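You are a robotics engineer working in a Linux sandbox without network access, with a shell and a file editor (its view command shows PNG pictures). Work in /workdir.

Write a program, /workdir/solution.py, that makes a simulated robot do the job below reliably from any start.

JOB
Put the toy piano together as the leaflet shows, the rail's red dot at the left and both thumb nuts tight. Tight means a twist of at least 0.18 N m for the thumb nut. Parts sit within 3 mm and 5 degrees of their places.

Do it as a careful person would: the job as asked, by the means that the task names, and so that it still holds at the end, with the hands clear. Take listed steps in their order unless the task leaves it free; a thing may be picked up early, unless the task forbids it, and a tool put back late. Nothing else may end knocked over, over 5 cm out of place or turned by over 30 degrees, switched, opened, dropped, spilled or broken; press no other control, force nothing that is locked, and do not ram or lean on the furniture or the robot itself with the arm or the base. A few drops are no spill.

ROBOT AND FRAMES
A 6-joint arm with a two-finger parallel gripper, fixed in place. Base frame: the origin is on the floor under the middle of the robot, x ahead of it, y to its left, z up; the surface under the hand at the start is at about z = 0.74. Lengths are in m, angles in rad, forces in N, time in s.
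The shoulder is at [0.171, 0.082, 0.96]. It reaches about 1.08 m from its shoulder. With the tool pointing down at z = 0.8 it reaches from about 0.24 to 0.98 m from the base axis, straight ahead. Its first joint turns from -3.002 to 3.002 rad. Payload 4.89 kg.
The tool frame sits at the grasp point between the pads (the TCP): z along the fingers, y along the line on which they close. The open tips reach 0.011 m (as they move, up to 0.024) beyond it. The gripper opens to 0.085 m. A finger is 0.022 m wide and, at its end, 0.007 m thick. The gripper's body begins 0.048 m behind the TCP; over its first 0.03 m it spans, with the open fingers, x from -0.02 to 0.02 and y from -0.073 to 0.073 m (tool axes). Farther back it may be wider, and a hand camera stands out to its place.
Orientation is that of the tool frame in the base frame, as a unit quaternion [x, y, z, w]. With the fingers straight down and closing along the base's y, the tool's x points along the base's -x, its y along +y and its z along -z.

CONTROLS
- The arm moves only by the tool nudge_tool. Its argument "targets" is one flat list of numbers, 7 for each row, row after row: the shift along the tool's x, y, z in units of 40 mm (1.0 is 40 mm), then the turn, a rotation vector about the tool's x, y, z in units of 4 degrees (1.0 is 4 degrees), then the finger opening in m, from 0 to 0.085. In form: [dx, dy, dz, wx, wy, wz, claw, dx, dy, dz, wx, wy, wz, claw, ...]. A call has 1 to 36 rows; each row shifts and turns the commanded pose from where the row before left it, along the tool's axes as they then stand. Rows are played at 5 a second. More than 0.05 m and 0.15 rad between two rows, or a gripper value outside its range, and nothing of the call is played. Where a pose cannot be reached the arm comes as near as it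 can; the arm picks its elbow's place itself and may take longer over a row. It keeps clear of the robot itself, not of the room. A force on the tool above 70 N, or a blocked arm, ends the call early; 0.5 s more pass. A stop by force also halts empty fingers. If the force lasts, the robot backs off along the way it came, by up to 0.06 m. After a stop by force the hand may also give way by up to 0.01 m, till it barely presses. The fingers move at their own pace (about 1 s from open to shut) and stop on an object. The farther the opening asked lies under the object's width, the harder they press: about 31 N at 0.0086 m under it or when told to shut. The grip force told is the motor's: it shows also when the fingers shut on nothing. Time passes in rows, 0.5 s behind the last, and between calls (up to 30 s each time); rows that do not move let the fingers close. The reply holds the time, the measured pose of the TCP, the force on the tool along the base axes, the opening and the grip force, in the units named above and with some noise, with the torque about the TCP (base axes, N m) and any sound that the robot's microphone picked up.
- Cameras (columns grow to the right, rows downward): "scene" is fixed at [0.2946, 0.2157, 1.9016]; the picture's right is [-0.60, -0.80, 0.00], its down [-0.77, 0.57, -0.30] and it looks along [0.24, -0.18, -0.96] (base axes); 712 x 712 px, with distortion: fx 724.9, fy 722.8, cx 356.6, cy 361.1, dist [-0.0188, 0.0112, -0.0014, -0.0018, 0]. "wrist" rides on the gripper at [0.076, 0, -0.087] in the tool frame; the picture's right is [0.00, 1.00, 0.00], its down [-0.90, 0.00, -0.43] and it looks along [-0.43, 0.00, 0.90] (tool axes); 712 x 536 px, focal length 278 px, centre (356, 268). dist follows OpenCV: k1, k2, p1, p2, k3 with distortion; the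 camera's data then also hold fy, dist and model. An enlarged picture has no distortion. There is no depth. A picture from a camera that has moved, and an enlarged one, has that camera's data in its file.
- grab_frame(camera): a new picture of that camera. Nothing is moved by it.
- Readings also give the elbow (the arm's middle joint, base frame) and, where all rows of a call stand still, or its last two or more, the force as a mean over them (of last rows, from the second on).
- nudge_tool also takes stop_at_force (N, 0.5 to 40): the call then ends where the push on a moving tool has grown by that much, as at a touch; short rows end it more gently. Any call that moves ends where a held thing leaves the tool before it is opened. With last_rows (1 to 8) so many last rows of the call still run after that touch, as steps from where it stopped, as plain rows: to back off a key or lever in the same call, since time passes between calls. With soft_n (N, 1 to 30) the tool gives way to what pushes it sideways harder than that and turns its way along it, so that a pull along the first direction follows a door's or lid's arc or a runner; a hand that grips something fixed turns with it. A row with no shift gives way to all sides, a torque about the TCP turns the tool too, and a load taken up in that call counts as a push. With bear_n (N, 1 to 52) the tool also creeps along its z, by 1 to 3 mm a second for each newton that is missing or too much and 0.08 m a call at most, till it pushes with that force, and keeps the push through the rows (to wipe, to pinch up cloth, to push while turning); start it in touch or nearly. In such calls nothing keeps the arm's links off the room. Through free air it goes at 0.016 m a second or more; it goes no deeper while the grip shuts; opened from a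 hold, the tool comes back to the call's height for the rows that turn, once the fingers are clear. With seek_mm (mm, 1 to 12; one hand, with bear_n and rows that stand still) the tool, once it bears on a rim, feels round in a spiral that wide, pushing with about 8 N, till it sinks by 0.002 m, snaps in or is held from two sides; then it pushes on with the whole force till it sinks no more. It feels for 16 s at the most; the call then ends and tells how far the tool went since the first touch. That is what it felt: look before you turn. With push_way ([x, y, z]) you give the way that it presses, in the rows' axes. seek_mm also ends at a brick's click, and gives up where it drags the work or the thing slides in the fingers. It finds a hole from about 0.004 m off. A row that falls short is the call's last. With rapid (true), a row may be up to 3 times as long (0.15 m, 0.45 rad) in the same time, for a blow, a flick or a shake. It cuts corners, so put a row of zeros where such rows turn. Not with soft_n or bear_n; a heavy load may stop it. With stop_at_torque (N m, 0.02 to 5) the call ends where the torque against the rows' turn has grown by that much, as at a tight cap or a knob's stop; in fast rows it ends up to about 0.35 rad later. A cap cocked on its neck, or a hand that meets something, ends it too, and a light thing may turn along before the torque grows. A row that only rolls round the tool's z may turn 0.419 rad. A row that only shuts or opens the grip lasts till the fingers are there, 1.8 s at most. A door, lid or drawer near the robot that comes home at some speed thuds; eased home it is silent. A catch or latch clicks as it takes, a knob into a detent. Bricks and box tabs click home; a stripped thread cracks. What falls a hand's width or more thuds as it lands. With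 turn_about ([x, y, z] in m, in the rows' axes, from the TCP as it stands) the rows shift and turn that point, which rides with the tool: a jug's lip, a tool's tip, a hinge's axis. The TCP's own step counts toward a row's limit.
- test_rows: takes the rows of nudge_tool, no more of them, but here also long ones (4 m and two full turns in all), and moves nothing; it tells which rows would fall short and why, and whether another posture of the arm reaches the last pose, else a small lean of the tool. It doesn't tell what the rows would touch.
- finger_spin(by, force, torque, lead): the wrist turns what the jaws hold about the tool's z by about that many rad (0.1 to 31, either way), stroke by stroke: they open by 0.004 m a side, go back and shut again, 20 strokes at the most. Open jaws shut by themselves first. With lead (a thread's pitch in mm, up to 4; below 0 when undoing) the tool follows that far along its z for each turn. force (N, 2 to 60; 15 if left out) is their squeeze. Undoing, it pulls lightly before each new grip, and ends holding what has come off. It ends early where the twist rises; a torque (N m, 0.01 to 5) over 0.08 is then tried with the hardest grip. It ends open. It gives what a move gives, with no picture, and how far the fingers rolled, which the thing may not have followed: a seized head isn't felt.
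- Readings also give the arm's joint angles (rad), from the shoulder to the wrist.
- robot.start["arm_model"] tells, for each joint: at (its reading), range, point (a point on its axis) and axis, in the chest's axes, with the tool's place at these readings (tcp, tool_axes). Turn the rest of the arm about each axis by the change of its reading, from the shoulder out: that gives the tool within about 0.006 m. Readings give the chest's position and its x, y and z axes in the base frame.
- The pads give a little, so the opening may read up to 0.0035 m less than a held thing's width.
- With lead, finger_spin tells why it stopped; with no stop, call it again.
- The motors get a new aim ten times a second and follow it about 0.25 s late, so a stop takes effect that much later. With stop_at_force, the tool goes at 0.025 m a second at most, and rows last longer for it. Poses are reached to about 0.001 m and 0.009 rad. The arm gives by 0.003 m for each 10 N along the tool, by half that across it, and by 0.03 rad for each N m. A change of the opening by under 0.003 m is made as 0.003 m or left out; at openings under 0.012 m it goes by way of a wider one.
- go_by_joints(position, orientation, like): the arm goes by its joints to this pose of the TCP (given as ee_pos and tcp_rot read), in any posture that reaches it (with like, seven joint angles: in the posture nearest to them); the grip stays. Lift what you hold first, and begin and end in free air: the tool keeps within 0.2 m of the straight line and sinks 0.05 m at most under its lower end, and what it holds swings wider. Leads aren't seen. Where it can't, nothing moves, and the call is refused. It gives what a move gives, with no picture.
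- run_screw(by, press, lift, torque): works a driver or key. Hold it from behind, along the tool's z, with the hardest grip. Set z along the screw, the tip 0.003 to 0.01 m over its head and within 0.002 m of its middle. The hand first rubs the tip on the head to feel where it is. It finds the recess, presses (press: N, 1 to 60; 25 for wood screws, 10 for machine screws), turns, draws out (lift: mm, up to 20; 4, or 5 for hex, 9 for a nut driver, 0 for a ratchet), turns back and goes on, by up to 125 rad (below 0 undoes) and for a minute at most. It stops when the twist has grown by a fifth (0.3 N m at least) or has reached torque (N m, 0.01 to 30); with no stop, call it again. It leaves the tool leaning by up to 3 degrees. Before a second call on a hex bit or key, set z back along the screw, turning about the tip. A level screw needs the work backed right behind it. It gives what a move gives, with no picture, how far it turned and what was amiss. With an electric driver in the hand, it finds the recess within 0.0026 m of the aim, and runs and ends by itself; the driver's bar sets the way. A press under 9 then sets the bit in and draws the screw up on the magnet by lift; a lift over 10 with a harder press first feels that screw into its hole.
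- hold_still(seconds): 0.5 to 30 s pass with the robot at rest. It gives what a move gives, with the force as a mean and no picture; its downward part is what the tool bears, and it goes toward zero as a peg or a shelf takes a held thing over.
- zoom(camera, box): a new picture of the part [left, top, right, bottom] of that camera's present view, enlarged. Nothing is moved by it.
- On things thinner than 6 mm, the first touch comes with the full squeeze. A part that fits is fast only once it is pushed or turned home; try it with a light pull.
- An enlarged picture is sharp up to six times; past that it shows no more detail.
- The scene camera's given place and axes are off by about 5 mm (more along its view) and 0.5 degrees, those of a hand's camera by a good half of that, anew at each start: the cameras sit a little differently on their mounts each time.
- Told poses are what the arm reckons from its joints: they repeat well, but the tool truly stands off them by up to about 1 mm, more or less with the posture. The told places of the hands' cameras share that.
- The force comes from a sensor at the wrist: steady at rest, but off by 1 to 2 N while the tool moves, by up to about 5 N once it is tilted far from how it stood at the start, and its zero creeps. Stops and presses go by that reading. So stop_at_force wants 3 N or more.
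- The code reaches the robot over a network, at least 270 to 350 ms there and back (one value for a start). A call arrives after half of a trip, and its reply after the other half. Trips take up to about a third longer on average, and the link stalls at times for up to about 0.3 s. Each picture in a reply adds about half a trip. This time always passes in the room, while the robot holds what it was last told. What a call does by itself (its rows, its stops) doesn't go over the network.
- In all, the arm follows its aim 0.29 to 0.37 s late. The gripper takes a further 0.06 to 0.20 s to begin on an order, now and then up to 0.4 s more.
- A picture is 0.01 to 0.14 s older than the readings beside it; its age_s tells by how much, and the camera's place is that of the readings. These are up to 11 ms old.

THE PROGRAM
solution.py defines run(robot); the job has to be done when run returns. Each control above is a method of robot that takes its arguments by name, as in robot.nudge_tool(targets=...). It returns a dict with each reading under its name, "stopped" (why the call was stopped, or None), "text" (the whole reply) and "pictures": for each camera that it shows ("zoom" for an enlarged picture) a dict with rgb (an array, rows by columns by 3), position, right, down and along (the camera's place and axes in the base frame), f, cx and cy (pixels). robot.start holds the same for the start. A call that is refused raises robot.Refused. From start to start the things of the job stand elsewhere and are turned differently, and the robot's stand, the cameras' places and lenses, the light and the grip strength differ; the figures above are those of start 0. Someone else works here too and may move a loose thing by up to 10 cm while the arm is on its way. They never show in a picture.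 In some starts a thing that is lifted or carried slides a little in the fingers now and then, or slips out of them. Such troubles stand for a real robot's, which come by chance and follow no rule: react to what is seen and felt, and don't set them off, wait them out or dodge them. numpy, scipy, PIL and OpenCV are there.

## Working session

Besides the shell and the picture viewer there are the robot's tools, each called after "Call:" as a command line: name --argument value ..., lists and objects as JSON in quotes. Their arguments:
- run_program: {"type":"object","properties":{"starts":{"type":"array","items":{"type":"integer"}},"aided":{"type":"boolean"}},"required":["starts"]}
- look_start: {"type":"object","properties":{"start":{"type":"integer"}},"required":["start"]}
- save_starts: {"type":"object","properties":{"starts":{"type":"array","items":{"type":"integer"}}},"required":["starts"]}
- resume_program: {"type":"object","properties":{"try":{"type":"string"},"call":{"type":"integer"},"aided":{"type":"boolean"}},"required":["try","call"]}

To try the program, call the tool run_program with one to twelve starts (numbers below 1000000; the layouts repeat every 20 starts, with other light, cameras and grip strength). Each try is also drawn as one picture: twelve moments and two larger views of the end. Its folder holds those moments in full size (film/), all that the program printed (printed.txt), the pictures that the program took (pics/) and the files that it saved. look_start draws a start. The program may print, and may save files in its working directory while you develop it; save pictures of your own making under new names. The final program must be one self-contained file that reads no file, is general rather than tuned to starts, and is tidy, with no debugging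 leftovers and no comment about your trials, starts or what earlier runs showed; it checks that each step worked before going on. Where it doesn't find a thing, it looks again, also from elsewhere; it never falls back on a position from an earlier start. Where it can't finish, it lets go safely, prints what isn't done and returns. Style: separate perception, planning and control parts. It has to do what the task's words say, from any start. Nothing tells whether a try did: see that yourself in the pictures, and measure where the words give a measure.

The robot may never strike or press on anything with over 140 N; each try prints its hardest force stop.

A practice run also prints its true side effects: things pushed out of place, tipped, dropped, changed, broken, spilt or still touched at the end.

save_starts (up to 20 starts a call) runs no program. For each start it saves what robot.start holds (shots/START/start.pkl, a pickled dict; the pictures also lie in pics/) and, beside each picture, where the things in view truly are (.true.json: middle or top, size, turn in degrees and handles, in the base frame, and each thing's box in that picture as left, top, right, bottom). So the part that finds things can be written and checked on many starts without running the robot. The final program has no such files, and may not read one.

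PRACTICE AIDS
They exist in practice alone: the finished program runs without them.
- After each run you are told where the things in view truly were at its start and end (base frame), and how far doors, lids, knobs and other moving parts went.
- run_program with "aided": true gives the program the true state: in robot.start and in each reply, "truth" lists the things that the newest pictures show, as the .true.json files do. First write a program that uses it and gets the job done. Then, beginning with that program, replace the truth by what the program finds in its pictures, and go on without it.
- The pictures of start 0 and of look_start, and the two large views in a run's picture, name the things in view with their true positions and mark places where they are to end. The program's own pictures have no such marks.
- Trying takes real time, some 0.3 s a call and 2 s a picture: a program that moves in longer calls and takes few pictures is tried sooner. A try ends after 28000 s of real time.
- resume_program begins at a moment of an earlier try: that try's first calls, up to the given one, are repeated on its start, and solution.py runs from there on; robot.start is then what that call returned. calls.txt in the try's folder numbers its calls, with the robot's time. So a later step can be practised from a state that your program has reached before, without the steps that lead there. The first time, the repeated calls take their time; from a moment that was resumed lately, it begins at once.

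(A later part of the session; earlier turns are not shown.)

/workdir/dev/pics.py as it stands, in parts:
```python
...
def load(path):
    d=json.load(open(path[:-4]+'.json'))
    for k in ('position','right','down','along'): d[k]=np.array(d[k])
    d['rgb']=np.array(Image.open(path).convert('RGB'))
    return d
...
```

```bash
cd /workdir; cat dev/src/c1_fitting.py
```

```text
# =============================================================================
# Perception: fitting the models' edges to pictures from the hand's camera.
# =============================================================================

class Lens:
    """How the true camera stands off the told one."""

    def __init__(self):
        self.offset = np.eye(4)


class View:
    """One picture, with the camera's pose and the hand that took it."""

    def __init__(self, picture, opening, lens):
        self.rgb, self.lens = picture["rgb"], lens
        axes = nearest_rotation(np.c_[picture["right"], picture["down"], picture["along"]])
        self.told = pose(1000 * np.array(picture["position"]), axes)
        self.focal, self.centre = picture["f"], np.array([picture["cx"], picture["cy"]]) - 0.5
        self.tool = self.told @ inverse(CAMERA_MOUNT)
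        self.hand = hand_at(self.tool, opening, with_camera=False)

    @property
    def pose(self):
        return self.told @ self.lens.offset

    @property
    def eye(self):
        return self.pose[:3, 3]

    def project(self, points):
        local = carry(inverse(self.pose), points)
        return local[..., :2] / np.maximum(local[..., 2:], 1) * self.focal + self.centre

    def pixel_size(self, point):
        return max(10, (point - self.eye) @ self.pose[:3, 2]) / self.focal

    def shows(self, points, obstacles=()):
        """Whether the points lie inside the picture and behind neither the hand nor an obstacle."""
        pixels = self.project(points)
        shown = ((pixels > 3) & (pixels < np.array(self.rgb.shape[1::-1]) - 4)).all(axis=-1)
        for body, margin in [(self.hand, 1.5)] + [(body, 0.3) for body in obstacles]:
            if shown.any():
                shown[shown] = ~body.hides(self.eye, points[shown], margin)
        return shown

    def colours(self, points, blur=0.6):
        """RGB at a 2-d array of points, smoothed over blur pixels."""
        pixels = np.clip(self.project(points), 0, np.array(self.rgb.shape[1::-1]) - 1).astype(np.float32)
        margin = int(3 * blur) + 2
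        low = np.maximum(pixels.min(axis=(0, 1)).astype(int) - margin, 0)
        high = pixels.max(axis=(0, 1)).astype(int) + margin
        patch = cv2.GaussianBlur(self.rgb[low[1]:high[1], low[0]:high[0]].astype(np.float32), (0, 0), blur)
        return cv2.remap(patch, pixels - low.astype(np.float32), None, cv2.INTER_LINEAR)


class Trace:
    """How sharply a picture changes across each visible edge point of a body, within reach on either side."""

    STEPS = 16

    def __init__(self, body, view, others, reach):
        shape, axes = body.shape, body.pose[:3, :3]
        points, along = carry(body.pose, shape.points), shape.along @ axes.T
        normals, sight = shape.normals @ axes.T, unit(points - view.eye)
        across = np.cross(sight, along)
        facing, crease = np.einsum("nij,nj->ni", normals, -sight), (normals[:, 0] * normals[:, 1]).sum(axis=1)
        blunt = (crease > 0.8) & (crease < 0.999) & (facing.min(axis=1) > 0)
        seen = (facing.max(axis=1) > 0.15) & ~blunt & (np.linalg.norm(across, axis=1) > 0.2)
        if seen.any():
            seen[seen] = view.shows(points[seen], others)
        if seen.any():
            seen[seen] = ~body.hides(view.eye, points[seen] + 0.2 * normals[seen].sum(axis=1), 0.05)
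        self.view, self.seen = view, seen
        self.points, self.across = points[seen], unit(across[seen])
        self.pixel = view.pixel_size(np.mean(self.points, axis=0) if seen.any() else body.middle)
        self.stride = max(reach / self.STEPS, self.pixel / 2)
        self.offsets = self.stride * np.arange(-self.STEPS, self.STEPS + 1)
        self.strength = np.zeros((seen.sum(), len(self.offsets)))
        if seen.any():
            self.measure(along[seen])

    def measure(self, along):
        width = max(self.stride, self.pixel)
        half = round(width / self.stride)
        offsets = self.stride * np.arange(-self.STEPS - 4 * half, self.STEPS + 4 * half + 1)
        line = self.points[:, None] + offsets[:, None] * self.across[:, None]
        lines = np.vstack([line + k * max(0.6, width) * along[:, None] for k in (-1, 0, 1)])
        colours = self.view.colours(lines, 0.6 * width / self.pixel).reshape(3, *line.shape).mean(axis=0)
        change = np.linalg.norm(colours[:, 2 * half:] - colours[:, :-2 * half], axis=2)
        beside = np.minimum(change[:, 6 * half:], change[:, :-6 * half])
        ridge = np.maximum(0, change[:, 3 * half:-3 * half] - beside)
        contrast = ridge / (colours[:, 4 * half:-4 * half].mean(axis=2) + 60)
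        tallest = cv2.dilate(contrast, np.ones((1, 6 * half + 1)))
        self.strength = (contrast / (tallest + 1e-6)) ** 2 * tallest / (tallest + 0.06)

    def leverage(self, frame):
        """How far each point moves across its edge for a step, in the frame's axes."""
        arms = np.radians(np.cross(self.points - frame[:3, 3], self.across))
        return np.hstack([self.across @ frame[:3, :3], arms @ frame[:3, :3]])

    def at(self, moves):
        """The strength that each point (last axis) meets when it is moved."""
        column = np.rint(moves / self.stride).astype(int) + self.STEPS
        inside = (column >= 0) & (column <= 2 * self.STEPS)
        return self.strength[np.arange(len(self.points)), np.clip(column, 0, 2 * self.STEPS)] * inside

    def pull(self, moves, width):
        """Where the edges within about width (in strides) draw the moved points, and how firmly."""
        weights = self.strength * np.exp(-0.5 * ((self.offsets - moves[:, None]) / (width * self.stride)) ** 2)
        total = weights.sum(axis=1)
        firmness = weights.max(axis=1, initial=0) ** 2 / (2 * self.stride + 0.3) ** 2
        return weights @ self.offsets / (total + 1e-9), firmness


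def best_step(traces, levers, spread, reach):
    """The step that lays the most points on edges, by a random search that closes in."""
    random = np.random.default_rng(0)
    count = max(1, sum(len(lever) for lever in levers))
    information = sum(lever.T @ lever for lever in levers) / count / (reach / 2.5) ** 2 + np.diag(spread ** -2.0)
    mean, covariance = np.zeros(len(spread)), np.linalg.inv(information)
    for size in (1500, 500, 300, 200):
        steps = np.vstack([mean, random.multivariate_normal(mean, covariance, size)])
        score = sum(trace.at(steps @ lever.T).sum(axis=1) for trace, lever in zip(traces, levers)) / count
        best = steps[np.argsort(0.004 * ((steps / spread) ** 2).sum(axis=1) - score)[:12]]
        mean, covariance = best[0], 0.6 * np.cov(best.T) + 0.1 * covariance
    return mean


def settled_step(traces, levers, spread, start, wanted):
    """The least-squares step near start; what the pictures leave open stays near the step wanted."""
    for width in (3, 2.5, 2, 2, 1.5, 1.5, 1.5):
        matrix, vector = np.diag(spread ** -2.0), wanted / spread ** 2
        for trace, lever in zip(traces, levers):
            goal, firmness = trace.pull(lever @ start, width)
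            matrix, vector = matrix + lever.T * firmness @ lever, vector + lever.T * firmness @ goal
        start = np.linalg.solve(matrix, vector)
    return start


def fit(body, views, others, spread, reach, frame=None):
    """The body, moved to where its edges lie in the views.

    spread is how far it may be off along and about the axes of frame; reach is how far to look for edges.
    """
    frame = pose(body.middle) if frame is None else frame
    spread, moved, search = np.array(spread, float), np.eye(4), True
    while True:
        guess = Body(body.kind, frame @ moved @ inverse(frame) @ body.pose, body.shape)
        traces = [Trace(guess, view, others, reach) for view in views]
        levers = [trace.leverage(frame @ moved) for trace in traces]
        start = best_step(traces, levers, spread, reach) if search else np.zeros(6)
        moved = moved @ step(settled_step(traces, levers, spread, start, difference(moved, np.eye(4))))
        if not search and reach < max(2.0, 8 * min(trace.pixel for trace in traces)):
            return Body(body.kind, frame @ moved @ inverse(frame) @ body.pose, body.shape)
        reach, search = reach / 2.5, reach > 12 and search


def support(body, views, others):
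    """The mean edge strength along the body's visible edges, and the share of its edge points that were seen."""
    traces = [Trace(body, view, others, 3.0) for view in views]
    middle = Trace.STEPS
    strengths = np.concatenate([trace.strength[:, middle - 1:middle + 2].max(axis=1) for trace in traces])
    return strengths.sum() / (len(strengths) + 5), np.any([trace.seen for trace in traces], axis=0).mean()


def spots_agree(body, views, others):
    """From -1 to 1: how well the body's visible spots show in the views."""
    votes = []
    for view, (poor, rich, normal) in itertools.product(views, body.shape.spots):
        points = carry(body.pose, [poor, rich])
        if body.pose[:3, :3] @ normal @ unit(view.eye - points[0]) > 0.25 and view.shows(points, others).all():
            blue = view.colours(points[None], max(0.4, 0.6 / view.pixel_size(points[0])))[0, :, 2]
            votes.append(np.clip(6 * (blue[1] - blue[0]) / (blue[1] + 20) - 1, -1, 1))
    return np.mean(votes) if votes else 0.0


def merit(body, views, others):
    """How well the views bear out that the body lies just there: about 0.7 if so, under 0.4 if not."""
    strength, share = support(body, views, others)
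    return strength * min(1, share / 0.15) + 0.08 * spots_agree(body, views, others)


def calibrate(case, views, lens):
    """Fits the case's pose and the lens together, from views with the camera turned different ways."""
    case = fit(case, views, (), (12, 12, 6, 0.1, 0.1, 4), 30)
    spread = np.array([10, 10, 10, 0.05, 0.05, 3, 4, 4, 6, 0.6, 0.6, 0.6])
    for reach in (24, 18, 14, 10, 7, 5, 3, 3):
        frame = pose(case.middle)
        traces = [Trace(case, view, (), reach) for view in views]
        levers = [np.hstack([trace.leverage(frame), -trace.leverage(trace.view.pose)]) for trace in traces]
        upright = np.r_[0, 0, 0, np.degrees(np.cross(case.pose[:3, 2], Z))]
        change = settled_step(traces, levers, spread, np.zeros(12), np.r_[upright, difference(lens.offset, np.eye(4))])
        case = Body("case", frame @ step(change[:6]) @ inverse(frame) @ case.pose)
        lens.offset = lens.offset @ step(change[6:])
    return case
```

```bash
cd /workdir; cat dev/src/c2_finding.py
```

```text
# =============================================================================
# Perception: finding the case, the mat and the loose parts.
# =============================================================================

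class Chart:
    """A level grid of cells in some frame, on which pictures are laid as if seen from straight above."""

    def __init__(self, frame, xs, ys, cell):
        self.frame, self.cell = frame, cell
        x, y = np.meshgrid(np.arange(*xs, cell), np.arange(*ys, cell))
        self.grid = np.dstack([x, y, np.zeros_like(x)]).astype(float)
        self.points = carry(frame, self.grid)

    def paint(self, views, height, obstacles=()):
        """The colours at that height over the grid, mostly from the steepest views, and where they are known."""
        points = self.points + np.multiply.outer(height, Z)
        sparse = points[::3, ::3]
        total, weights = np.zeros(points.shape), np.zeros(points.shape[:2])
        for view in views:
            shown = view.shows(sparse.reshape(-1, 3), obstacles).reshape(sparse.shape[:2])
            steep = unit(view.eye - sparse)[..., 2].clip(0) ** 10
            weight = cv2.resize(cv2.erode(steep * shown, np.ones((3, 3))), weights.shape[::-1])
            blur = max(0.5, 0.5 * self.cell / view.pixel_size(sparse[shown].mean(axis=0))) if shown.any() else 1
            total += weight[..., None] * view.colours(points, blur)
            weights += weight
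        return (total / (weights[..., None] + 1e-12)).astype(np.float32), weights > 1e-5

    def bars(self, feature, known, length, width, count):
        """The count best places for a bar in which feature stands out on all sides: (contrast, pose)."""
        size = int(np.hypot(*feature.shape))
        long, wide, rim = (2 * round(mm / self.cell / 2) + 1 for mm in (length - 4, width - 3, 3))
        along, aside = (round((mm / 2 + 5) / self.cell) for mm in (length, width))
        filled = np.where(known, feature, np.median(feature[known])).astype(np.float32)
        best, headings = np.zeros(feature.shape, np.float32), np.zeros(feature.shape)
        for angle in np.arange(0, 180, np.clip(450 / length, 2, 6) if length > width else 45):
            matrix = cv2.getRotationMatrix2D((feature.shape[1] / 2, feature.shape[0] / 2), angle, 1)
            matrix[:, 2] += (size - feature.shape[1]) / 2, (size - feature.shape[0]) / 2
            turned = cv2.warpAffine(filled, matrix, (size, size), borderMode=cv2.BORDER_REPLICATE)
            flank, end = cv2.blur(turned, (long, rim)), cv2.blur(turned, (rim, wide))
            around = np.array([np.roll(flank, aside, 0), np.roll(flank, -aside, 0),
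                               np.roll(end, along, 1), np.roll(end, -along, 1)])
            contrast = cv2.blur(turned, (long, wide)) - (around.max(axis=0) + around.mean(axis=0)) / 2
            contrast = cv2.warpAffine(contrast, matrix, feature.shape[::-1], flags=cv2.WARP_INVERSE_MAP) * known
            headings[contrast > best] = angle
            best = np.maximum(best, contrast)
        found = []
        while len(found) < count and best.max() > 0:
            cell = np.unravel_index(best.argmax(), best.shape)
            place = pose(self.grid[cell]) @ turn(Z, headings[cell])
            found.append((best[cell], self.frame @ place))
            best[(np.abs(carry(inverse(place), self.grid))[..., :2] < (0.7 * length, width / 2 + 8)).all(axis=2)] = 0
        return found


def tones(colours):
    """The logarithms of red, green and blue."""
    return np.moveaxis(np.log(colours + 12), -1, 0)


def find_case(views):
    """The case, found by its green bed between red walls, or None."""
    chart = Chart(shift(z=TABLE_HEIGHT + MAT_THICKNESS), (-200, 1100), (-1000, 900), 3.0)
    colours, known = chart.paint(views, 25)
    red, green, blue = tones(colours)
    bed = np.clip(green - red, -0.6, 0.4)
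    guesses = [Body("case", place @ turn(Z, angle) @ shift(y=35))
               for _, place in chart.bars(bed, known, 191, 123, 2) for angle in (0, 180)]
    fitted = [fit(guess, views, (), (12, 12, 3, 0.05, 0.05, 4), 24) for guess in guesses]
    best = max(fitted, key=lambda case: merit(case, views, ()), default=None)
    return best if best and merit(best, views, ()) > 0.5 else None


def find_mat(views, case):
    """The grey-green mat that the case stands on."""
    chart = Chart(case.pose, (-640, 640), (-320, 280), 4.0)
    colours, known = chart.paint(views, 0, [case])
    red, green, blue = tones(colours)
    coolness = np.where(known, np.clip((green + blue) / 2 - red, -0.3, 0), -0.3 * ~stands_over(case, chart.points))
    size = (SHAPES["mat"].high - SHAPES["mat"].low)[:2] / chart.cell
    middle = chart.points.reshape(-1, 3)[cv2.blur(coolness, tuple(size.astype(int))).argmax()]
    return fit(Body("mat", pose(middle, case.pose[:3, :3])), views, [case], (10, 10, 0.3, 0.02, 0.02, 2), 24)


SURE, LIKELY = 0.7, 0.5
WHITE_KEYS = ("right-notched key", "twin-notched key", "left-notched key", "plain key")
KEY_LIES = [turn(Z, 90) @ turn(Y, roll) for roll in (0, 90, -90)]


class Family:
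    """Parts that look alike from afar: how many there are, the bars that they show as, and the ways they can lie."""

    def __init__(self, kinds, count, bars, lies):
        self.kinds, self.count, self.bars, self.lies = kinds, count, bars, lies


def mottle(red, green, blue):
    return np.minimum(1, 3 * sum(np.hypot(*np.gradient(hue)) for hue in (red - blue, green - blue, red - green)))


def darkness(red, green, blue):
    return np.clip(np.median(green) - green, 0, 1.2)


def warmth(red, green, blue):
    return np.clip(red - green, -0.05, 0.08) + np.clip(red - blue, -0.1, 0.3) / 3


FAMILIES = [
    Family(("rail",), 1, [(12, 240, 27, mottle), (12, 238, 24, lambda red, green, blue: red + blue)],
           [shift(x=x) @ turn(X, roll) for x in range(-36, 37, 12) for roll in (0, 90)]),
    Family(WHITE_KEYS, 8, [(16, 120, 19, lambda red, green, blue: blue)], KEY_LIES),
    Family(("sharp key",), 5, [(14, 75, 13, darkness), (12, 76, 21, darkness), (6, 72, 28, darkness)], KEY_LIES),
    Family(("thumb nut",), 2, [(12, 23, 23, lambda red, green, blue: red - 2 * blue)],
           [np.eye(4), turn(Z, 15)] + [turn(Z, way) @ turn(X, tilt) for tilt in (30, 60, 90) for way in range(0, 180, 30)]),
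    Family(("music rest",), 1, [(12, 122, 21, warmth), (40, 118, 36, warmth), (73, 90, 6, lambda red, green, blue: red),
                                (4, 110, 72, lambda red, green, blue: red)], [np.eye(4), turn(X, 90)]),
]


def family_of(kind):
    return next(family for family in FAMILIES if kind in family.kinds)


def laid_down(body, mat):
    """The body, raised or lowered and tilted till it rests on the mat, on the table or across the mat's edge."""
    poses = [pose(body.middle) @ step((0, 0, 0, *tilt, 0)) @ pose(-body.middle) @ body.pose
             for angle in np.arange(-12, 12.1, 1.5) for tilt in angle * long_axis(body)[[1, 0]][None] * (1, -1)]
    lifts = []
    for where in poses:
        points = carry(inverse(mat.pose) @ where, body.shape.points)
        over = ((points > mat.shape.low) & (points < mat.shape.high))[:, :2].all(axis=1)
        lifts.append((np.where(over, 0, -MAT_THICKNESS) - points[:, 2]).max())
    best = np.argmin(lifts)
    return Body(body.kind, shift(z=lifts[best]) @ poses[best], body.shape)


def long_axis(body):
    """The level direction in which the body is longest."""
    return np.r_[np.linalg.svd((body.corners - body.middle)[:, :2])[2][0], 0]


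def lying_frame(body):
    """Level axes at the body's middle, x along its length."""
    return pose(body.middle) @ turn(Z, heading(long_axis(body)))


def best_views(point, views, others, count):
    """The views that show the point largest."""
    shown = [view for view in views if view.shows(point[None], others)[0]]
    return sorted(shown, key=lambda view: view.pixel_size(point) / unit(view.eye - point)[2] ** 1.5)[:count]


def with_stand(body):
    """The stand that an upright music rest is in, as a list."""
    upright = body.kind == "music rest" and body.pose[2, 2] > 0.9
    return [Body("stand", body.pose)] if upright else []


def variants(body):
    """Every part of the body's family, each way round, that would fill the same box."""
    flips = [np.eye(4), turn(X, 180), turn(Y, 180), turn(Z, 180)]
    centred = body.pose @ pose(body.shape.middle)
    return [Body(kind, centred @ flip @ pose(-SHAPES[kind].middle))
            for kind in family_of(body.kind).kinds for flip in flips]


def worth(body, views, others):
    """The merit of a loose part: less where it lies oddly, or where it isn't as dark as a sharp key is."""
    value = merit(body, views, [*others, *with_stand(body)]) + 0.04 * (body.pose[2, 2] > 0.9)
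    if body.kind == "sharp key":
        inside = carry(body.pose, [[(0, y, 9) for y in range(-55, 10, 5)]])
        shades = [np.median(view.colours(inside)[..., 1]) / np.percentile(view.rgb[..., 1], 75) for view in views]
        value -= 0.6 * max(0, min(shades) - 0.2)
    return value


def best_guess(guesses, views, others, spread, reach):
    """The guess that the views bear out best once it is fitted: (worth, body)."""
    def rough(guess):
        frame, around = lying_frame(guess), [*others, *with_stand(guess)]
        traces = [Trace(guess, view, around, reach) for view in views]
        levers = [trace.leverage(frame) for trace in traces]
        move = best_step(traces, levers, spread, reach)
        met = np.concatenate([trace.at(lever @ move) for trace, lever in zip(traces, levers)])
        return met.sum() / (len(met) + 5), Body(guess.kind, frame @ step(move) @ inverse(frame) @ guess.pose)

    def close(guess):
        body = fit(guess, views, [*others, *with_stand(guess)], spread / 2, reach / 2, lying_frame(guess))
        return worth(body, views, others), body

    spread, first = np.array(spread, float), operator.itemgetter(0)
    leaders = sorted(map(rough, guesses), key=first)[-3:]
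    best = max((close(guess) for _, guess in leaders), key=first)
    if best[0] < 0.45:
        return best
    rivals = sorted(((worth(rival, views, others), rival) for rival in variants(best[1])), key=first)[-3:]
    return max([best] + [close(rival) for _, rival in rivals], key=first)


def identify(family, place, views, mat, others):
    """What lies at a bar's place, and how: (worth, body)."""
    guesses = [laid_down(Body(kind, place @ turn(Z, angle) @ lie @ pose(-SHAPES[kind].middle)), mat)
               for kind, lie, angle in itertools.product(family.kinds, family.lies, (0, 180))]
    return best_guess(guesses, views, others, (5, 5, 1, 2, 1.5, 4), 11)


def recheck(body, views, others):
    """The part as closer views show it, or None if it isn't there."""
    value, found = best_guess(variants(body), views, others, (3, 3, 2, 3, 2, 3), 8)
    found.worth = value
    return found if value > LIKELY else None


def find_parts(family, count, chart, views, mat, others):
    """Up to count parts of a family within the chart, apart from the other things, the surest first."""
    bars = []
    for height, length, width, feature in family.bars:
        colours, known = chart.paint(views, height, [body for body in others if body.kind == "case"])
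        for body in others:
            near = np.linalg.norm(chart.points - body.middle, axis=2) < body.shape.radius + 80
            known[near] &= ~stands_over(body, chart.points[near])
        if known.any():
            bars += enumerate(chart.bars(feature(*tones(colours)), known, length, width, count + 7))
    found = []
    for _, (_, place) in sorted(bars, key=operator.itemgetter(0)):
        sure = [body for value, body in found if value > SURE]
        near = best_views(place[:3, 3] + 10 * Z, views, others, 3)
        if near and len(sure) < count and not any(stands_over(body, place[:3, 3]) for body in sure):
            found.append(identify(family, place, near, mat, others + sure))
    kept = []
    for value, body in sorted(found, key=operator.itemgetter(0), reverse=True):
        if value > LIKELY and clearance(body, others + kept, 1) > -3:
            body.worth = value
            kept.append(body)
    return kept[:count]


def stands_over(body, points):
    """Whether the points lie within the body's box, as seen from above."""
    local = carry(inverse(body.pose), points * (1, 1, 0) + body.middle * Z)
    return ((local > body.shape.low - 1) & (local < body.shape.high + 1)).all(axis=-1)
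```

```bash
cd /workdir; cat dev/src/d1_routes.py dev/src/d2_grips.py
```

```text
# =============================================================================
# Planning: reach, clearance, routes and grips.
# =============================================================================

class Kinematics:
    """The arm's joint model, as the robot tells it."""

    MARGIN = np.array([0.1, 0.1, 0.0, 0.25, 0.1, 0.1, 0.02])

    def __init__(self, start):
        model, chest = start["arm_model"], np.array(start["chest position"])
        self.rest = np.array(model["at"])
        self.points = 1000 * (np.array(model["point"]) + chest)
        self.axes = np.array(model["axis"], float)
        self.tool = pose(1000 * (model["tcp"] + chest), nearest_rotation(np.array(model["tool_axes"]).T))
        self.lowest, self.highest = np.array(model["range"]).T + [self.MARGIN, -self.MARGIN]

    def forward(self, joints):
        """The tool's pose and every joint's point and axis."""
        turns = Rotation.from_rotvec(self.axes * (joints - self.rest)[:, None]).as_matrix()
        chain, points, axes = np.eye(4), [], []
        for point, axis, rotation in zip(self.points, self.axes, turns):
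            points.append(carry(chain, point))
            axes.append(chain[:3, :3] @ axis)
            chain = chain @ pose(point - rotation @ point, rotation)
        return chain @ self.tool, np.array(points), np.array(axes)

    def bearing(self, position):
        return heading(position - self.points[0])

    def solve(self, tool, near=None):
        """Joint angles for a tool pose, or None. With near, the wrist's roll stays on that side of its stops."""
        joints = self.rest.copy() if near is None else near.copy()
        if near is None:
            swing = wrapped(self.bearing(tool[:3, 3]) - self.bearing(self.tool[:3, 3]))
            roll = heading(tool[:3, 1]) - heading(self.tool[:3, 1])
            joints[[0, 6]] += np.radians([swing, wrapped(swing - roll)])
        for _ in range(25):
            reached, points, axes = self.forward(joints)
            twist = Rotation.from_matrix(tool[:3, :3] @ reached[:3, :3].T).as_rotvec()
            error = np.r_[(tool[:3, 3] - reached[:3, 3]) / 400, twist]
            if np.abs(error).max() < 1e-3:
                if near is None:
                    joints[6] = np.radians(wrapped(np.degrees(joints[6])))
                return joints if ((joints >= self.lowest) & (joints <= self.highest)).all() else None
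            jacobian = np.hstack([np.cross(axes, reached[:3, 3] - points) / 400, axes]).T
            change = jacobian.T @ np.linalg.solve(jacobian @ jacobian.T + 1e-3 * np.eye(6), error)
            joints += change / max(1, np.abs(change).max() / 0.5)
        return None

    def wrist(self, joints):
        """Points along the wrist's links."""
        points = self.forward(joints)[1]
        over_tool = points[6] + 100 * unit(points[6] - self.forward(joints)[0][:3, 3])
        chain = [points[4] + 150 * unit(points[3] - points[4]), points[4], points[5], over_tool]
        return np.vstack([np.linspace(a, b, 4) for a, b in zip(chain, chain[1:])])


def gap(first, second, enough):
    """The distance between two bodies, negative where they overlap; at most enough."""
    least = enough
    for one, other in ((first, second), (second, first)):
        points = carry(inverse(other.pose) @ one.pose, one.shape.points)
        points = points[((points > other.shape.low - least) & (points < other.shape.high + least)).all(axis=1)]
        if len(points):
            least = min(least, other.shape.distance(points).min())
    return least


def clearance(body, obstacles, enough):
    least = enough
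    for obstacle in obstacles:
        if np.linalg.norm(body.middle - obstacle.middle) < body.shape.radius + obstacle.shape.radius + enough:
            least = min(least, gap(body, obstacle, enough))
    return least


def between(start, end, count):
    """Poses on the straight way from start, which is left out, to end."""
    twist = difference(start, end)[3:]
    return [pose(start[:3, 3] + t * (end[:3, 3] - start[:3, 3]), (start @ step(np.r_[0, 0, 0, t * twist]))[:3, :3])
            for t in np.arange(1, count + 1) / count]


def raised(tool, height):
    return shift(z=height) @ tool


def hanging(position, facing, lean=0.0):
    """The tool pointing down, its camera looking toward the heading facing; lean swings the fingers that way."""
    return pose(position) @ turn(Z, facing) @ turn(Y, 180 - lean)


class Router:
    """Finds the lowest way up, across and down that the joints allow and that keeps clear of things."""

    ROOM = 10.0
    WRIST_RADIUS = 62.0

    def __init__(self, kinematics):
        self.kinematics = kinematics

    def room(self, tool, opening, obstacles, load=None, enough=ROOM):
        """Clearance of the hand and of its load: a body whose pose is in the tool's axes."""
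        least = clearance(hand_at(tool, opening), obstacles, enough)
        if load is not None:
            least = min(least, clearance(Body(load.kind, tool @ load.pose, load.shape), obstacles, enough))
        return least

    def wrist_clear(self, joints, obstacles):
        points = self.kinematics.wrist(joints)
        return all(obstacle.distance(points).min() > self.WRIST_RADIUS for obstacle in obstacles)

    def reaches(self, tool, obstacles):
        joints = self.kinematics.solve(tool)
        return joints is not None and self.wrist_clear(joints, obstacles)

    def across(self, start, end, roll):
        """Poses from start to end, the wrist rolling evenly by about roll degrees."""
        bearing = self.kinematics.bearing
        swing = wrapped(bearing(end[:3, 3]) - bearing(start[:3, 3]))
        unturned = pose(end[:3, 3], (turn(Z, roll - swing) @ end)[:3, :3])
        size = difference(start, unturned)
        count = int(max(np.linalg.norm(size[:3]) / 15, np.linalg.norm(size[3:]) / 5, abs(swing - roll) / 5)) + 1
        poses = []
        for k, tool in enumerate(between(start, unturned, count), 1):
            yaw = wrapped(bearing(tool[:3, 3]) - bearing(start[:3, 3])) - roll * k / count
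            poses.append(pose(tool[:3, 3], (turn(Z, yaw) @ tool)[:3, :3]))
        return poses

    def route(self, start, joints, end, opening, obstacles, load=None):
        """Legs (lists of poses) from start to end, or None."""
        goal = self.kinematics.solve(end)
        if goal is None:
            return None
        roll = np.degrees(goal[6] - joints[6])
        low = min(start[2, 3], end[2, 3])
        for level in low + np.array([0, 15, 30, 45, 65, 90, 120, 160, 210, 270]):
            top_start, top_end = (raised(tool, max(0, level - tool[2, 3])) for tool in (start, end))
            crossing = self.across(top_start, top_end, roll)
            if any(self.room(tool, opening, obstacles, load) < self.ROOM for tool in crossing[:-1]):
                continue
            legs = [between(start, top_start, 8), crossing, between(top_end, end, 8)]
            if self.followable(legs, joints, obstacles):
                return legs
        return None

    def followable(self, legs, joints, obstacles):
        joints = np.clip(joints, self.kinematics.lowest, self.kinematics.highest)
        for tool in itertools.chain(legs[0][-1:], legs[1][1::2], legs[2][-1:]):
            joints = self.kinematics.solve(tool, joints)
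            if joints is None or not self.wrist_clear(joints, obstacles):
                return False
        return True


AIM_ROW = 165
CLEAR_VIEW = (136, 0, 576, 331)


def aimed(point, distance, facing, lean):
    """The tool pose from which the point shows in the middle of the picture's part that the fingers leave clear."""
    tool = hanging((0, 0, 0), facing, lean)
    sight = (tool @ CAMERA_MOUNT)[:3, :3] @ unit(np.array([0, AIM_ROW - CAMERA_CENTRE[1], CAMERA_FOCAL]))
    return pose(point - distance * sight - carry(tool, CAMERA_MOUNT[:3, 3])) @ tool


def framing(tool, points):
    """The region to enlarge so that the points fill the picture."""
    local = carry(inverse(tool @ CAMERA_MOUNT), points)
    pixels = local[:, :2] / np.maximum(local[:, 2:], 1) * CAMERA_FOCAL + CAMERA_CENTRE
    whole = 2 * CAMERA_CENTRE
    low, high = np.clip([pixels.min(axis=0) - 18, pixels.max(axis=0) + 18], 0, whole)
    size = whole * max(*((high - low) / whole), 1 / 6)
    corner = np.clip((low + high - size) / 2, 0, whole - size)
    return np.r_[corner, corner + size]


class Bench:
    """What is known of the things on the table."""

    def __init__(self, case):
        self.case, self.mat, self.stand = case, None, None
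        self.loose, self.seated = [], []

    def seat(self, kind, place):
        return Body(kind, self.case.pose @ place)

    def solids(self, without=None):
        """The things that can hide one another."""
        parts = [self.seat(*seated) for seated in self.seated] + [body for body in self.loose if body is not without]
        return [self.case, *parts] + [self.stand] * bool(self.stand)

    def obstacles(self, without=None):
        """All that the hand has to keep clear of. The leaflet leans back from behind the mat and the parts."""
        ground = (self.mat or self.case).pose
        corners = carry(inverse(ground), np.vstack([body.corners for body in self.solids()]))
        foot = max(SHAPES["mat"].high[1], corners[corners[:, 0] > 0, 1].max()) + 5
        fixed = [Body("pins", self.case.pose), Body("table", ground), Body("leaflet", ground @ shift(y=foot))]
        return self.solids(without) + fixed + [self.mat] * bool(self.mat)


class Grip:
    """The tool's pose in a part's axes while it holds the part, and the part's width between the pads."""

    def __init__(self, tip, closing, approach, width):
        self.width = width
        self.tool = pose(tip - approach * tip_reach(width), np.c_[np.cross(closing, approach), closing, approach])


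def fitting_grips(kind):
    """The grips in which a part can go to its seat, the handiest first."""
    def from_above(tips, closing, width, leans=(0,)):
        return [Grip(np.array(tip) + 8 * abs(np.sin(np.radians(lean))) * Z, side * closing,
                     carry(turn(closing, lean), -Z), width) for lean in leans for tip in tips for side in (1, -1)]

    if kind in WHITE_KEYS:
        return from_above([(0, -77, 10.8), (0, -92, 10.8)], X, 22.2, (0, 12, -12))
    if kind == "sharp key":
        return from_above([(0, -34, 21), (0, -48, 21)], X, 10.8, (0, 12, -12))
    if kind == "rail":
        return [Grip(np.array([side * 104, 0, 10]), -side * Y, carry(turn(Y, side * 50), -Z), 25.8) for side in (1, -1)]
    if kind == "thumb nut":
        return from_above([(0, 0, 5.5)], X, 25.2)[:1]
    return from_above([(0, 0, 58)], Y, 6.0, (0, 12, -12))


def pinches(kind):
    """Boxes within a part whose two faces across an axis the pads can bear on: (axis, low corner, high corner)."""
    if kind in WHITE_KEYS:
        return [(0, (-11.1, -108, 0), (11.1, -66, 16.8)), (2, (-11, -108, 0), (11, -66, 16.8)),
                (2, (-5.5, -66, 0), (5.5, 0, 16.8))]
    if kind == "sharp key":
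        return [(0, (-5.4, -63, 0), (5.4, -15, 27.8)), (1, (-5.4, -63.4, 0), (5.4, 11.9, 16.8))]
    if kind == "rail":
        return [(1, (-118, -12.9, 0), (118, 12.9, 13.8))]
    if kind == "thumb nut":
        return [(0, (-12.6, -3.5, 4.5), (12.6, 3.5, 15.5))]
    return [(1, (-55, -3, 20), (55, 3, 70))]


def stances(kind):
    """The part's axes that may point up when it is set down, the most useful first."""
    return [Z] + {"sharp key": [X, -X], "thumb nut": [Y, -Y]}.get(kind, [Y] * (kind in WHITE_KEYS))


def alike(body):
    """The body in each pose in which it is just the same."""
    angles = range(0, 360, 30) if body.kind == "thumb nut" else [0]
    return [Body(body.kind, body.pose @ turn(Z, angle)) for angle in angles]


def turning_grips(kind, ups):
    """Grips that keep the pads off the ground whichever of the part's directions in ups points up, the best first."""
    shape, ranked = SHAPES[kind], []
    for axis, low, high in pinches(kind):
        closing, low, high = np.eye(3)[axis], np.array(low), np.array(high)
        if np.abs(ups @ closing).max() > 0.35:
            continue

        def spread_over(margin, spacing):
            counts = np.minimum(30, (high - low + 2 * margin) / spacing).astype(int) + 1
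            lines = [np.linspace(a - margin, b + margin, count) for a, b, count in zip(low, high, counts)]
            lines[axis] = [(low[axis] + high[axis]) / 2]
            return box(*lines)

        face, width = spread_over(0, 1.0), (high - low)[axis]
        area = np.prod(high - low) / width
        for angle in range(0, 360, 9):
            approach = carry(turn(closing, angle), np.roll(closing, 1))
            steepness, aside = (ups @ -approach).min(), np.cross(closing, approach)
            if steepness < 0.57:
                continue
            tips = spread_over(6, 0.7)
            dip = 11 * np.abs(ups @ aside) + (width / 2 + 7) * np.abs(ups @ closing)
            tips = tips[(tips @ ups.T - dip > (shape.corners @ ups.T).min(axis=0) + 2).all(axis=1)]
            behind, beside = ((tips @ way)[:, None] - face @ way for way in (approach, aside))
            covered = (behind > 0) & (behind < 30) & (np.abs(beside) < 11)
            share = covered.mean(axis=1)
            off_middle = np.linalg.norm(covered @ face / np.maximum(covered.sum(axis=1), 1)[:, None] - shape.middle, axis=1)
            score = np.minimum(share * area, 160) / 160 + steepness - off_middle / 150
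            score[share * area < min(30, area / 2)] = -np.inf
            sections = np.floor((tips - shape.middle)[:, (high - low).argmax()] / 18 + 0.5)
            for section in np.unique(sections[np.isfinite(score)]):
                best = np.where(sections == section, score, -np.inf).argmax()
                ranked += [(score[best], Grip(tips[best], side * closing, approach, width)) for side in (1, -1)]
    return [grip for _, grip in sorted(ranked, key=operator.itemgetter(0), reverse=True)]


class Plan:
    """How to take a part, and where to put it down if it can't go straight to its seat."""

    def __init__(self, body, grip, opening, spot=None):
        self.body, self.grip, self.opening, self.spot = body, grip, opening, spot
        self.tool = body.pose @ grip.tool


class Planner:
    """Chooses grips and places that are within reach and leave the hand room."""

    STAND_OFF = 55.0

    def __init__(self, router, bench):
        self.router, self.bench = router, bench

    def opening_for(self, body, grip, obstacles):
        """The widest opening with which the hand can come to the grip or leave it, or None."""
        tool = body.pose @ grip.tool
        way = [tool @ shift(z=-back) for back in (0, 10, 25, self.STAND_OFF)]
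        if tool[2, 2] > -0.5 or self.router.room(tool, grip.width, obstacles, enough=1.5) < 1.2:
            return None
        if not all(self.router.reaches(place, obstacles) for place in way[::3]):
            return None
        for margin in (9, 6, 4):
            opening = min(FULL_OPENING, grip.width + 2 * margin)
            if all(self.router.room(place, opening, [body, *obstacles], enough=2) >= 2 for place in way):
                return opening
        return None

    def release_height(self, seat, grip, opening):
        """How far over its seat a part has to be let go for the opening fingers to stay clear of the piano."""
        obstacles = self.bench.obstacles()
        for height in np.arange(0, 14, 0.5):
            tool = raised(seat.pose @ grip.tool, height)
            if min(self.router.room(tool, width, obstacles, enough=1) for width in (grip.width, opening)) > 0.7:
                return height
        return np.inf

    def can_seat(self, seat, grip):
        tool, obstacles = seat.pose @ grip.tool, self.bench.obstacles()
        return (all(self.router.reaches(raised(tool, height), obstacles) for height in (0, 45))
                and self.release_height(seat, grip, grip.width + 5) <= GREATEST_DROP)

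    def straight_to(self, seat, part):
        """A plan that takes the part to its seat in one grip, or None."""
        obstacles = self.bench.obstacles(without=part)
        for grip in fitting_grips(part.kind):
            bodies = [body for body in alike(part) if abs((body.pose @ grip.tool)[2, 1]) < 0.3]
            plans = (Plan(body, grip, self.opening_for(body, grip, obstacles)) for body in self.handiest(bodies, grip))
            plan = next((plan for plan in plans if plan.opening), None)
            if plan and self.can_seat(seat, grip):
                return plan
        return None

    def handiest(self, bodies, grip):
        """The poses in the order of how plainly the camera sees the part, and how little the wrist has to turn."""
        def awkwardness(body):
            tool = body.pose @ grip.tool
            eye, outward = carry(tool @ shift(z=-self.STAND_OFF), CAMERA_MOUNT[:3, 3]), unit(tool[:3, 3] * (1, 1, 0))
            hidden = np.any([other.hides(eye, carry(body.pose, body.shape.points[::8]), 0)
                             for other in self.bench.solids() if other.kind != body.kind], axis=0).mean()
            return 8 * hidden + 4 * abs(tool[2, 1]) + tool[:3, 0] @ outward / 4

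        return sorted(bodies, key=awkwardness)

    def by_way_of_table(self, part):
        """A plan that sets the part down in the open, upright or nearer to upright, or None."""
        obstacles = self.bench.obstacles(without=part)
        for up in stances(part.kind):
            for body in sorted(alike(part), key=lambda body: abs(body.pose[2, 0]))[:2]:
                if up[2] == 0 and body.pose[2, :3] @ up > 0.7:
                    continue
                for grip in turning_grips(body.kind, np.array([body.pose[2, :3], up])):
                    opening = self.opening_for(body, grip, obstacles)
                    spot = opening and self.free_spot(body, grip, up, obstacles)
                    if spot:
                        return Plan(body, grip, opening, spot)
        return None

    def free_spot(self, body, grip, up, obstacles):
        """The part standing on the bare table before the mat, where that grip can leave it, or None."""
        mat = self.bench.mat
        level = pose(axes=Rotation.align_vectors([Z], [body.pose[:3, :3] @ up])[0].as_matrix() @ body.pose[:3, :3])
        places = carry(mat.pose, box(range(-330, 331, 55), (-200, -250), [-MAT_THICKNESS]))
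        standing = [thing for thing in obstacles if thing.kind != "table"]
        for place in sorted(places, key=lambda place: np.linalg.norm(place - body.middle)):
            for angle in (0, 45, -45, 90, -90, 135, -135, 180):
                spot = Body(body.kind, pose(place) @ turn(Z, angle) @ level @ pose(-body.shape.middle))
                spot.pose = raised(spot.pose, place[2] - spot.corners[:, 2].min())
                if clearance(spot, standing, 30) >= 30 and self.opening_for(spot, grip, obstacles):
                    return spot
        return None


GREATEST_DROP = 9.0
```

```bash
cd /workdir; cat dev/src/e_control.py; cat dev/collect.py; cat dev/lib.py; cat /tmp/t10.py
```

```text
# =============================================================================
# Control: the arm, the fingers and the hand's camera.
# =============================================================================

class Arm:
    """Plays poses as rows of nudge_tool and keeps the latest readings."""

    ROW_SHIFT, ROW_TURN, CALL_ROWS = 46.0, 8.0, 36

    def __init__(self, robot):
        self.robot = robot
        self.claw, self.lens, self.offset = FULL_OPENING, Lens(), np.eye(4)
        self.read(robot.start)

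    def read(self, reply):
        self.tool = pose(1000 * np.array(reply["ee_pos"]), Rotation.from_quat(reply["tcp_rot"]).as_matrix()) @ self.offset
        self.joints = np.array(reply["joint angles"])
        self.opening = 1000 * reply["grip_width"]
        self.force, self.torque = np.array(reply["force"]), np.array(reply["torque"])
        self.stopped = reply["stopped"]
        return reply

    def play(self, poses, claws=None, **options):
        """One row for each pose. Tells whether all rows ran."""
        claws = [self.claw] * len(poses) if claws is None else claws
        rows = [np.r_[difference(a, b) / (40, 40, 40, 4, 4, 4), claw / 1000]
                for a, b, claw in zip([self.tool] + poses, poses, claws)]
        self.claw = claws[-1]
        for first in range(0, len(rows), self.CALL_ROWS):
            targets = np.ravel(rows[first:first + self.CALL_ROWS]).tolist()
            self.read(self.robot.nudge_tool(targets=targets, **options))
            if self.stopped:
                return False
        return True

    def paced(self, start, leg, pace):
        """Rows along a leg that speed up and slow down, at up to pace times the longest row."""
        poses = [start] + leg
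        steps = np.array([difference(a, b) for a, b in zip(poses, leg)])
        effort = np.maximum(np.linalg.norm(steps[:, :3], axis=1) / self.ROW_SHIFT,
                            np.linalg.norm(steps[:, 3:], axis=1) / self.ROW_TURN) / pace
        done = np.r_[0, np.cumsum(effort + 1e-9)]
        if done[-1] < 1e-3:
            return []
        for count in itertools.count(1):
            speeds = np.minimum(1, 0.35 * np.minimum(np.arange(count) + 1, count - np.arange(count)))
            if speeds.sum() >= done[-1]:
                break
        places = np.interp(np.cumsum(speeds) / speeds.sum() * done[-1], done, np.arange(len(done)))
        indices = np.minimum(places.astype(int), len(leg) - 1)
        return [poses[k] @ step((place - k) * steps[k]) for k, place in zip(indices, places)]

    def travel(self, legs, pace=1.0, claw=None):
        """Follows the legs; the fingers go to claw once the first leg is behind."""
        rows, claws, start = [], [], self.tool
        for leg in legs:
            rows += self.paced(start, leg, pace)
            claws += [self.claw if claw is None or leg is legs[0] else claw] * (len(rows) - len(claws))
            start = leg[-1]
        if claw is not None and abs(claw - self.claw) > 1:
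            waits = max(0, 5 - claws.count(claw))
            rows, claws = rows + [start] * waits, claws + [claw] * waits
        return self.play(rows, claws) if rows else True

    def move(self, target, pace=1.0):
        return self.travel([between(self.tool, target, 8)], pace)

    def settle(self, target, tolerance):
        """Corrects the pose until the TCP reads within tolerance of the target, four times at most."""
        for _ in range(4):
            error = difference(self.tool, target)
            if np.linalg.norm(error[:3]) < tolerance and np.linalg.norm(error[3:]) < tolerance:
                return True
            if not self.move(target):
                return False
        return True

    def feel(self, target, force, stride):
        """Goes straight to the target in short rows. Tells whether it got there without meeting that force."""
        size = difference(self.tool, target)
        count = int(max(np.linalg.norm(size[:3]) / stride, np.linalg.norm(size[3:]) / 2)) + 1
        return self.play(between(self.tool, target, count), stop_at_force=force)

    def grip(self, opening):
        self.play([self.tool], [opening])

    def photograph(self, region=None, opening=None):
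        """A view from the hand's camera. From here on the tool's pose is reckoned from that view's."""
        if region is None:
            picture = self.robot.grab_frame(camera="wrist")["pictures"]["wrist"]
        else:
            picture = self.robot.zoom(camera="wrist", box=[round(edge) for edge in region])["pictures"]["zoom"]
        view = View(picture, self.opening if opening is None else opening, self.lens)
        self.offset, self.tool = self.offset @ inverse(self.tool) @ view.tool, view.tool
        return view

def run(robot):
    arm=Arm(robot); kin=Kinematics(robot.start); router=Router(kin); lens=Lens(); obstacles=[]; bias=[]
    def look(region=None):
        v=View(arm.photograph('wrist',region),arm.opening,lens); bias.append(difference(arm.tool,v.tool)); return v
    def go(T):
        legs=router.route(arm.tool,arm.joints,T,85,obstacles)
        if legs is None: return False
        arm.travel(legs); return True
    def visit(point,distance,facing,lean):
        out=kin.bearing(point)
        for k,(f,l) in enumerate(((facing,lean),(facing+20,lean),(out,8),(out,18),(out,30))):
            if go(aimed(point,distance,f,l)):
                if k: print('fallback',k,end=' ')
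                return True
        print('NO ROUTE',point)
    views=[]
    for b in (-25,-70,20):
        visit(carry(turn(Z,b),(650,0,TABLE_HEIGHT)),600,b,-5); views.append(look()); case=find_case(views)
        if case: break
    print('case',len(views),round(merit(case,views,()),2)); obstacles.append(case); face=heading(case.pose[:3,1]); views=[]
    for f,l in ((0,5),(-65,10),(0,28),(65,10),(0,-17)):
        if visit(carry(case.pose,(0,-30,30)),280,face+f,l): views.append(look(framing(arm.tool,case.corners)))
    case=calibrate(case,views,lens); print('cal',round(merit(case,views,()),2),difference(np.eye(4),lens.offset).round(1))
    for y,xs in ((-230,(-390,-130,130,390)),(-80,(480,240,-240,-480)),(70,(-390,-190,190,390))):
        for x in xs:
            if visit(carry(case.pose,(x,y,0)),330,face,-5): look(CLEAR_VIEW)
    print('bias',np.mean(bias,0).round(2),np.std(bias,0).round(2))
    import pickle; pickle.dump((case.pose,lens.offset,np.array(bias)),open('cal.pkl','wb'))
import glob,json,sys,time,pickle,os
from PIL import Image
exec(compile(''.join(open(f).read() for f in sorted(glob.glob('/workdir/dev/src/[a-e]*.py'))),'lib','exec'))
np.set_printoptions(suppress=True,precision=2,linewidth=170)
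def loadpic(path):
    d=json.load(open(path[:-4]+'.json')); d['rgb']=np.array(Image.open(path).convert('RGB')); return d
def truth(k):
    out={}
    for f in glob.glob(f'/workdir/shots/{k%20}/pics/*.true.json'):
        for t in json.load(open(f))['things']: out[tuple(t['centre'])]=t
    return list(out.values())
def true_case(k):
    t=[t for t in truth(k) if 'case' in t['name']][0]
    return Body('case',shift(t['centre'][0]*1000,t['centre'][1]*1000,t['foot_top_z'][0]*1000)@turn(Z,t['yaw']))
def overlay(view,bodies,others=(),scale=1,crop=None):
    im=cv2.resize(view.rgb,None,fx=scale,fy=scale,interpolation=cv2.INTER_CUBIC)
    for b in bodies:
        t=Trace(b,view,[o for o in others if o is not b],3.0)
        s=t.strength[:,15:18].max(1) if len(t.points) else []
        for u,q in zip(view.project(t.points),s):
            cv2.circle(im,tuple((((u+.5)*scale-.5)*16).astype(int)),14,(0,255,255) if q>.3 else (255,0,255),-1,cv2.LINE_AA,4)
    return im
def sheet(ims,cols,path):
    h=max(i.shape[0] for i in ims);w=max(i.shape[1] for i in ims)
    m=np.zeros((h*((len(ims)+cols-1)//cols),w*cols,3),np.uint8)
    for k,i in enumerate(ims):
        if i.ndim==2: i=np.dstack([i]*3)
        m[k//cols*h:k//cols*h+i.shape[0],k%cols*w:k%cols*w+i.shape[1]]=i
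    Image.fromarray(m).save(path)
def survey_data(k):
    d=sorted(glob.glob(f'/workdir/runs/00[89]_start{k}'))[-1]
    C,L,_=pickle.load(open(d+'/cal.pkl','rb')); lens=Lens(); lens.offset=L
    return Body('case',C),[View(loadpic(f),85.1,lens) for f in sorted(glob.glob(d+'/pics/*zoom.png'))]
exec(open('/workdir/dev/lib.py').read())
for k in map(int,sys.argv[1:]):
    case,views=survey_data(k); mat=find_mat(views,case); f=f'/tmp/bench{k}.pkl'
    bench=Bench(case); bench.mat=mat
    if not os.path.exists(f):
        ch=Chart(case.pose,(-580,580),(-340,170),1.5)
        for fam in FAMILIES: bench.loose+=find_parts(fam,fam.count,ch,views,mat,bench.solids())
        pickle.dump([(b.kind,b.pose) for b in bench.loose],open(f,'wb'))
    bench.loose=[Body(*a) for a in pickle.load(open(f,'rb'))]
    bench.stand=with_stand(bench.loose[-1])[0]
    kin=Kinematics(pickle.load(open(f'/workdir/shots/{k%20}/start.pkl','rb'))); pl=Planner(Router(kin),bench); print('==',k)
    seats={'rail':shift(0,13,34),'thumb nut':shift(-107,13,60),'music rest':shift(0,SLOT_Y,128),'sharp key':shift(0,13,16)}
    for b in bench.loose:
        t=time.time(); seat=bench.seat(b.kind,seats.get(b.kind,shift(-82.25,13,16)))
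        p=pl.straight_to(seat,b); how='direct'
        if not p: p=pl.by_way_of_table(b); how='table'
        if how!='direct' or p.opening<p.grip.width+17 or time.time()-t>1:
            print(b.kind,carry(inverse(case.pose),b.middle).round(),how,p and (p.opening,p.grip.width,carry(p.grip.tool,(0,0,tip_reach(p.grip.width))).round(1),p.grip.tool[:3,2],p.spot and p.spot.pose[2,:3]),round(time.time()-t,1))
```

View /workdir/start0/pics/000_scene.png

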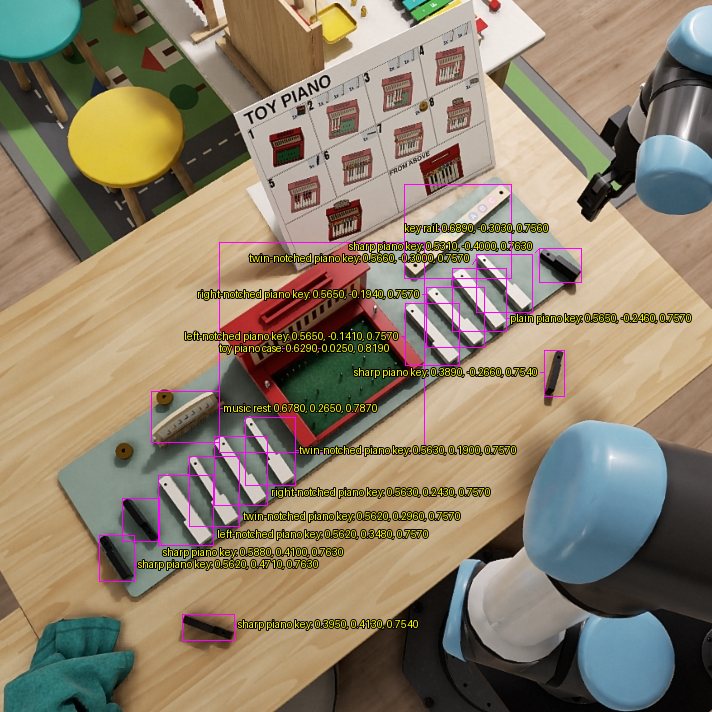

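```bash
cd /workdir; git add -A dev >/dev/null 2>&1; printf 'runs\nshots\npics\nstart0\n' > .gitignore; git add .gitignore; git -c user.name=x -c user.email=x@x commit -qm wip; ls runs | tail -20; python3 - <<'E'
import json,glob
for t in json.load(open('/workdir/shots/0/pics/000_scene.true.json'))['things']:
    print({k:v for k,v in t.items() if k!='box'})
E
```

```text
005_start0
006_start0
007_start100
007_start101
007_start102
007_start103
007_start104
007_start105
007_start106
007_start107
007_start108
007_start109
008_start127
009_start102
009_start109
009_start125
009_start128
009_start132
009_start135
009_start136
{'name': 'toy piano case', 'centre': [0.629, 0.025, 0.819], 'size': [0.246, 0.208, 0.14], 'yaw': -90.0, 'tilt': 0, 'foot_top_z': [0.749, 0.889]}
{'name': 'right-notched piano key', 'centre': [0.565, -0.194, 0.757], 'size': [0.022, 0.12, 0.017], 'yaw': -88.0, 'tilt': 0, 'foot_top_z': [0.749, 0.766]}
{'name': 'twin-notched piano key', 'centre': [0.563, 0.19, 0.757], 'size': [0.022, 0.12, 0.017], 'yaw': -92.0, 'tilt': 0, 'foot_top_z': [0.749, 0.766]}
{'name': 'left-notched piano key', 'centre': [0.562, 0.348, 0.757], 'size': [0.022, 0.12, 0.017], 'yaw': -88.0, 'tilt': 0, 'foot_top_z': [0.749, 0.766]}
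{'name': 'right-notched piano key', 'centre': [0.563, 0.243, 0.757], 'size': [0.022, 0.12, 0.017], 'yaw': -92.0, 'tilt': 0, 'foot_top_z': [0.749, 0.766]}
{'name': 'twin-notched piano key', 'centre': [0.566, -0.3, 0.757], 'size': [0.022, 0.12, 0.017], 'yaw': -88.0, 'tilt': 0, 'foot_top_z': [0.749, 0.766]}
{'name': 'twin-notched piano key', 'centre': [0.562, 0.296, 0.757], 'size': [0.022, 0.12, 0.017], 'yaw': -92.0, 'tilt': 0, 'foot_top_z': [0.749, 0.766]}
{'name': 'left-notched piano key', 'centre': [0.565, -0.141, 0.757], 'size': [0.022, 0.12, 0.017], 'yaw': -88.0, 'tilt': 0, 'foot_top_z': [0.749, 0.766]}
{'name': 'plain piano key', 'centre': [0.565, -0.246, 0.757], 'size': [0.022, 0.12, 0.017], 'yaw': -92.0, 'tilt': 0, 'foot_top_z': [0.749, 0.766]}
{'name': 'sharp piano key', 'centre': [0.395, 0.413, 0.754], 'size': [0.011, 0.076, 0.028], 'yaw': 124.0, 'tilt': 0, 'foot_top_z': [0.74, 0.768]}
{'name': 'sharp piano key', 'centre': [0.588, 0.41, 0.763], 'size': [0.011, 0.076, 0.028], 'yaw': 94.0, 'tilt': 0, 'foot_top_z': [0.749, 0.777]}
{'name': 'sharp piano key', 'centre': [0.562, 0.471, 0.763], 'size': [0.011, 0.076, 0.028], 'yaw': -89.0, 'tilt': 0, 'foot_top_z': [0.749, 0.777]}
{'name': 'sharp piano key', 'centre': [0.389, -0.266, 0.754], 'size': [0.011, 0.076, 0.028], 'yaw': -145.0, 'tilt': 0, 'foot_top_z': [0.74, 0.768]}
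{'name': 'sharp piano key', 'centre': [0.531, -0.4, 0.763], 'size': [0.011, 0.076, 0.028], 'yaw': -77.0, 'tilt': 0, 'foot_top_z': [0.749, 0.777]}
{'name': 'key rail', 'centre': [0.689, -0.303, 0.756], 'size': [0.238, 0.026, 0.014], 'yaw': -84.0, 'tilt': 0, 'foot_top_z': [0.749, 0.763]}
{'name': 'music rest', 'centre': [0.678, 0.265, 0.787], 'size': [0.11, 0.006, 0.076], 'yaw': -90.0, 'tilt': 0, 'foot_top_z': [0.749, 0.825]}bash: git: command not found
bash: git: command not found
```

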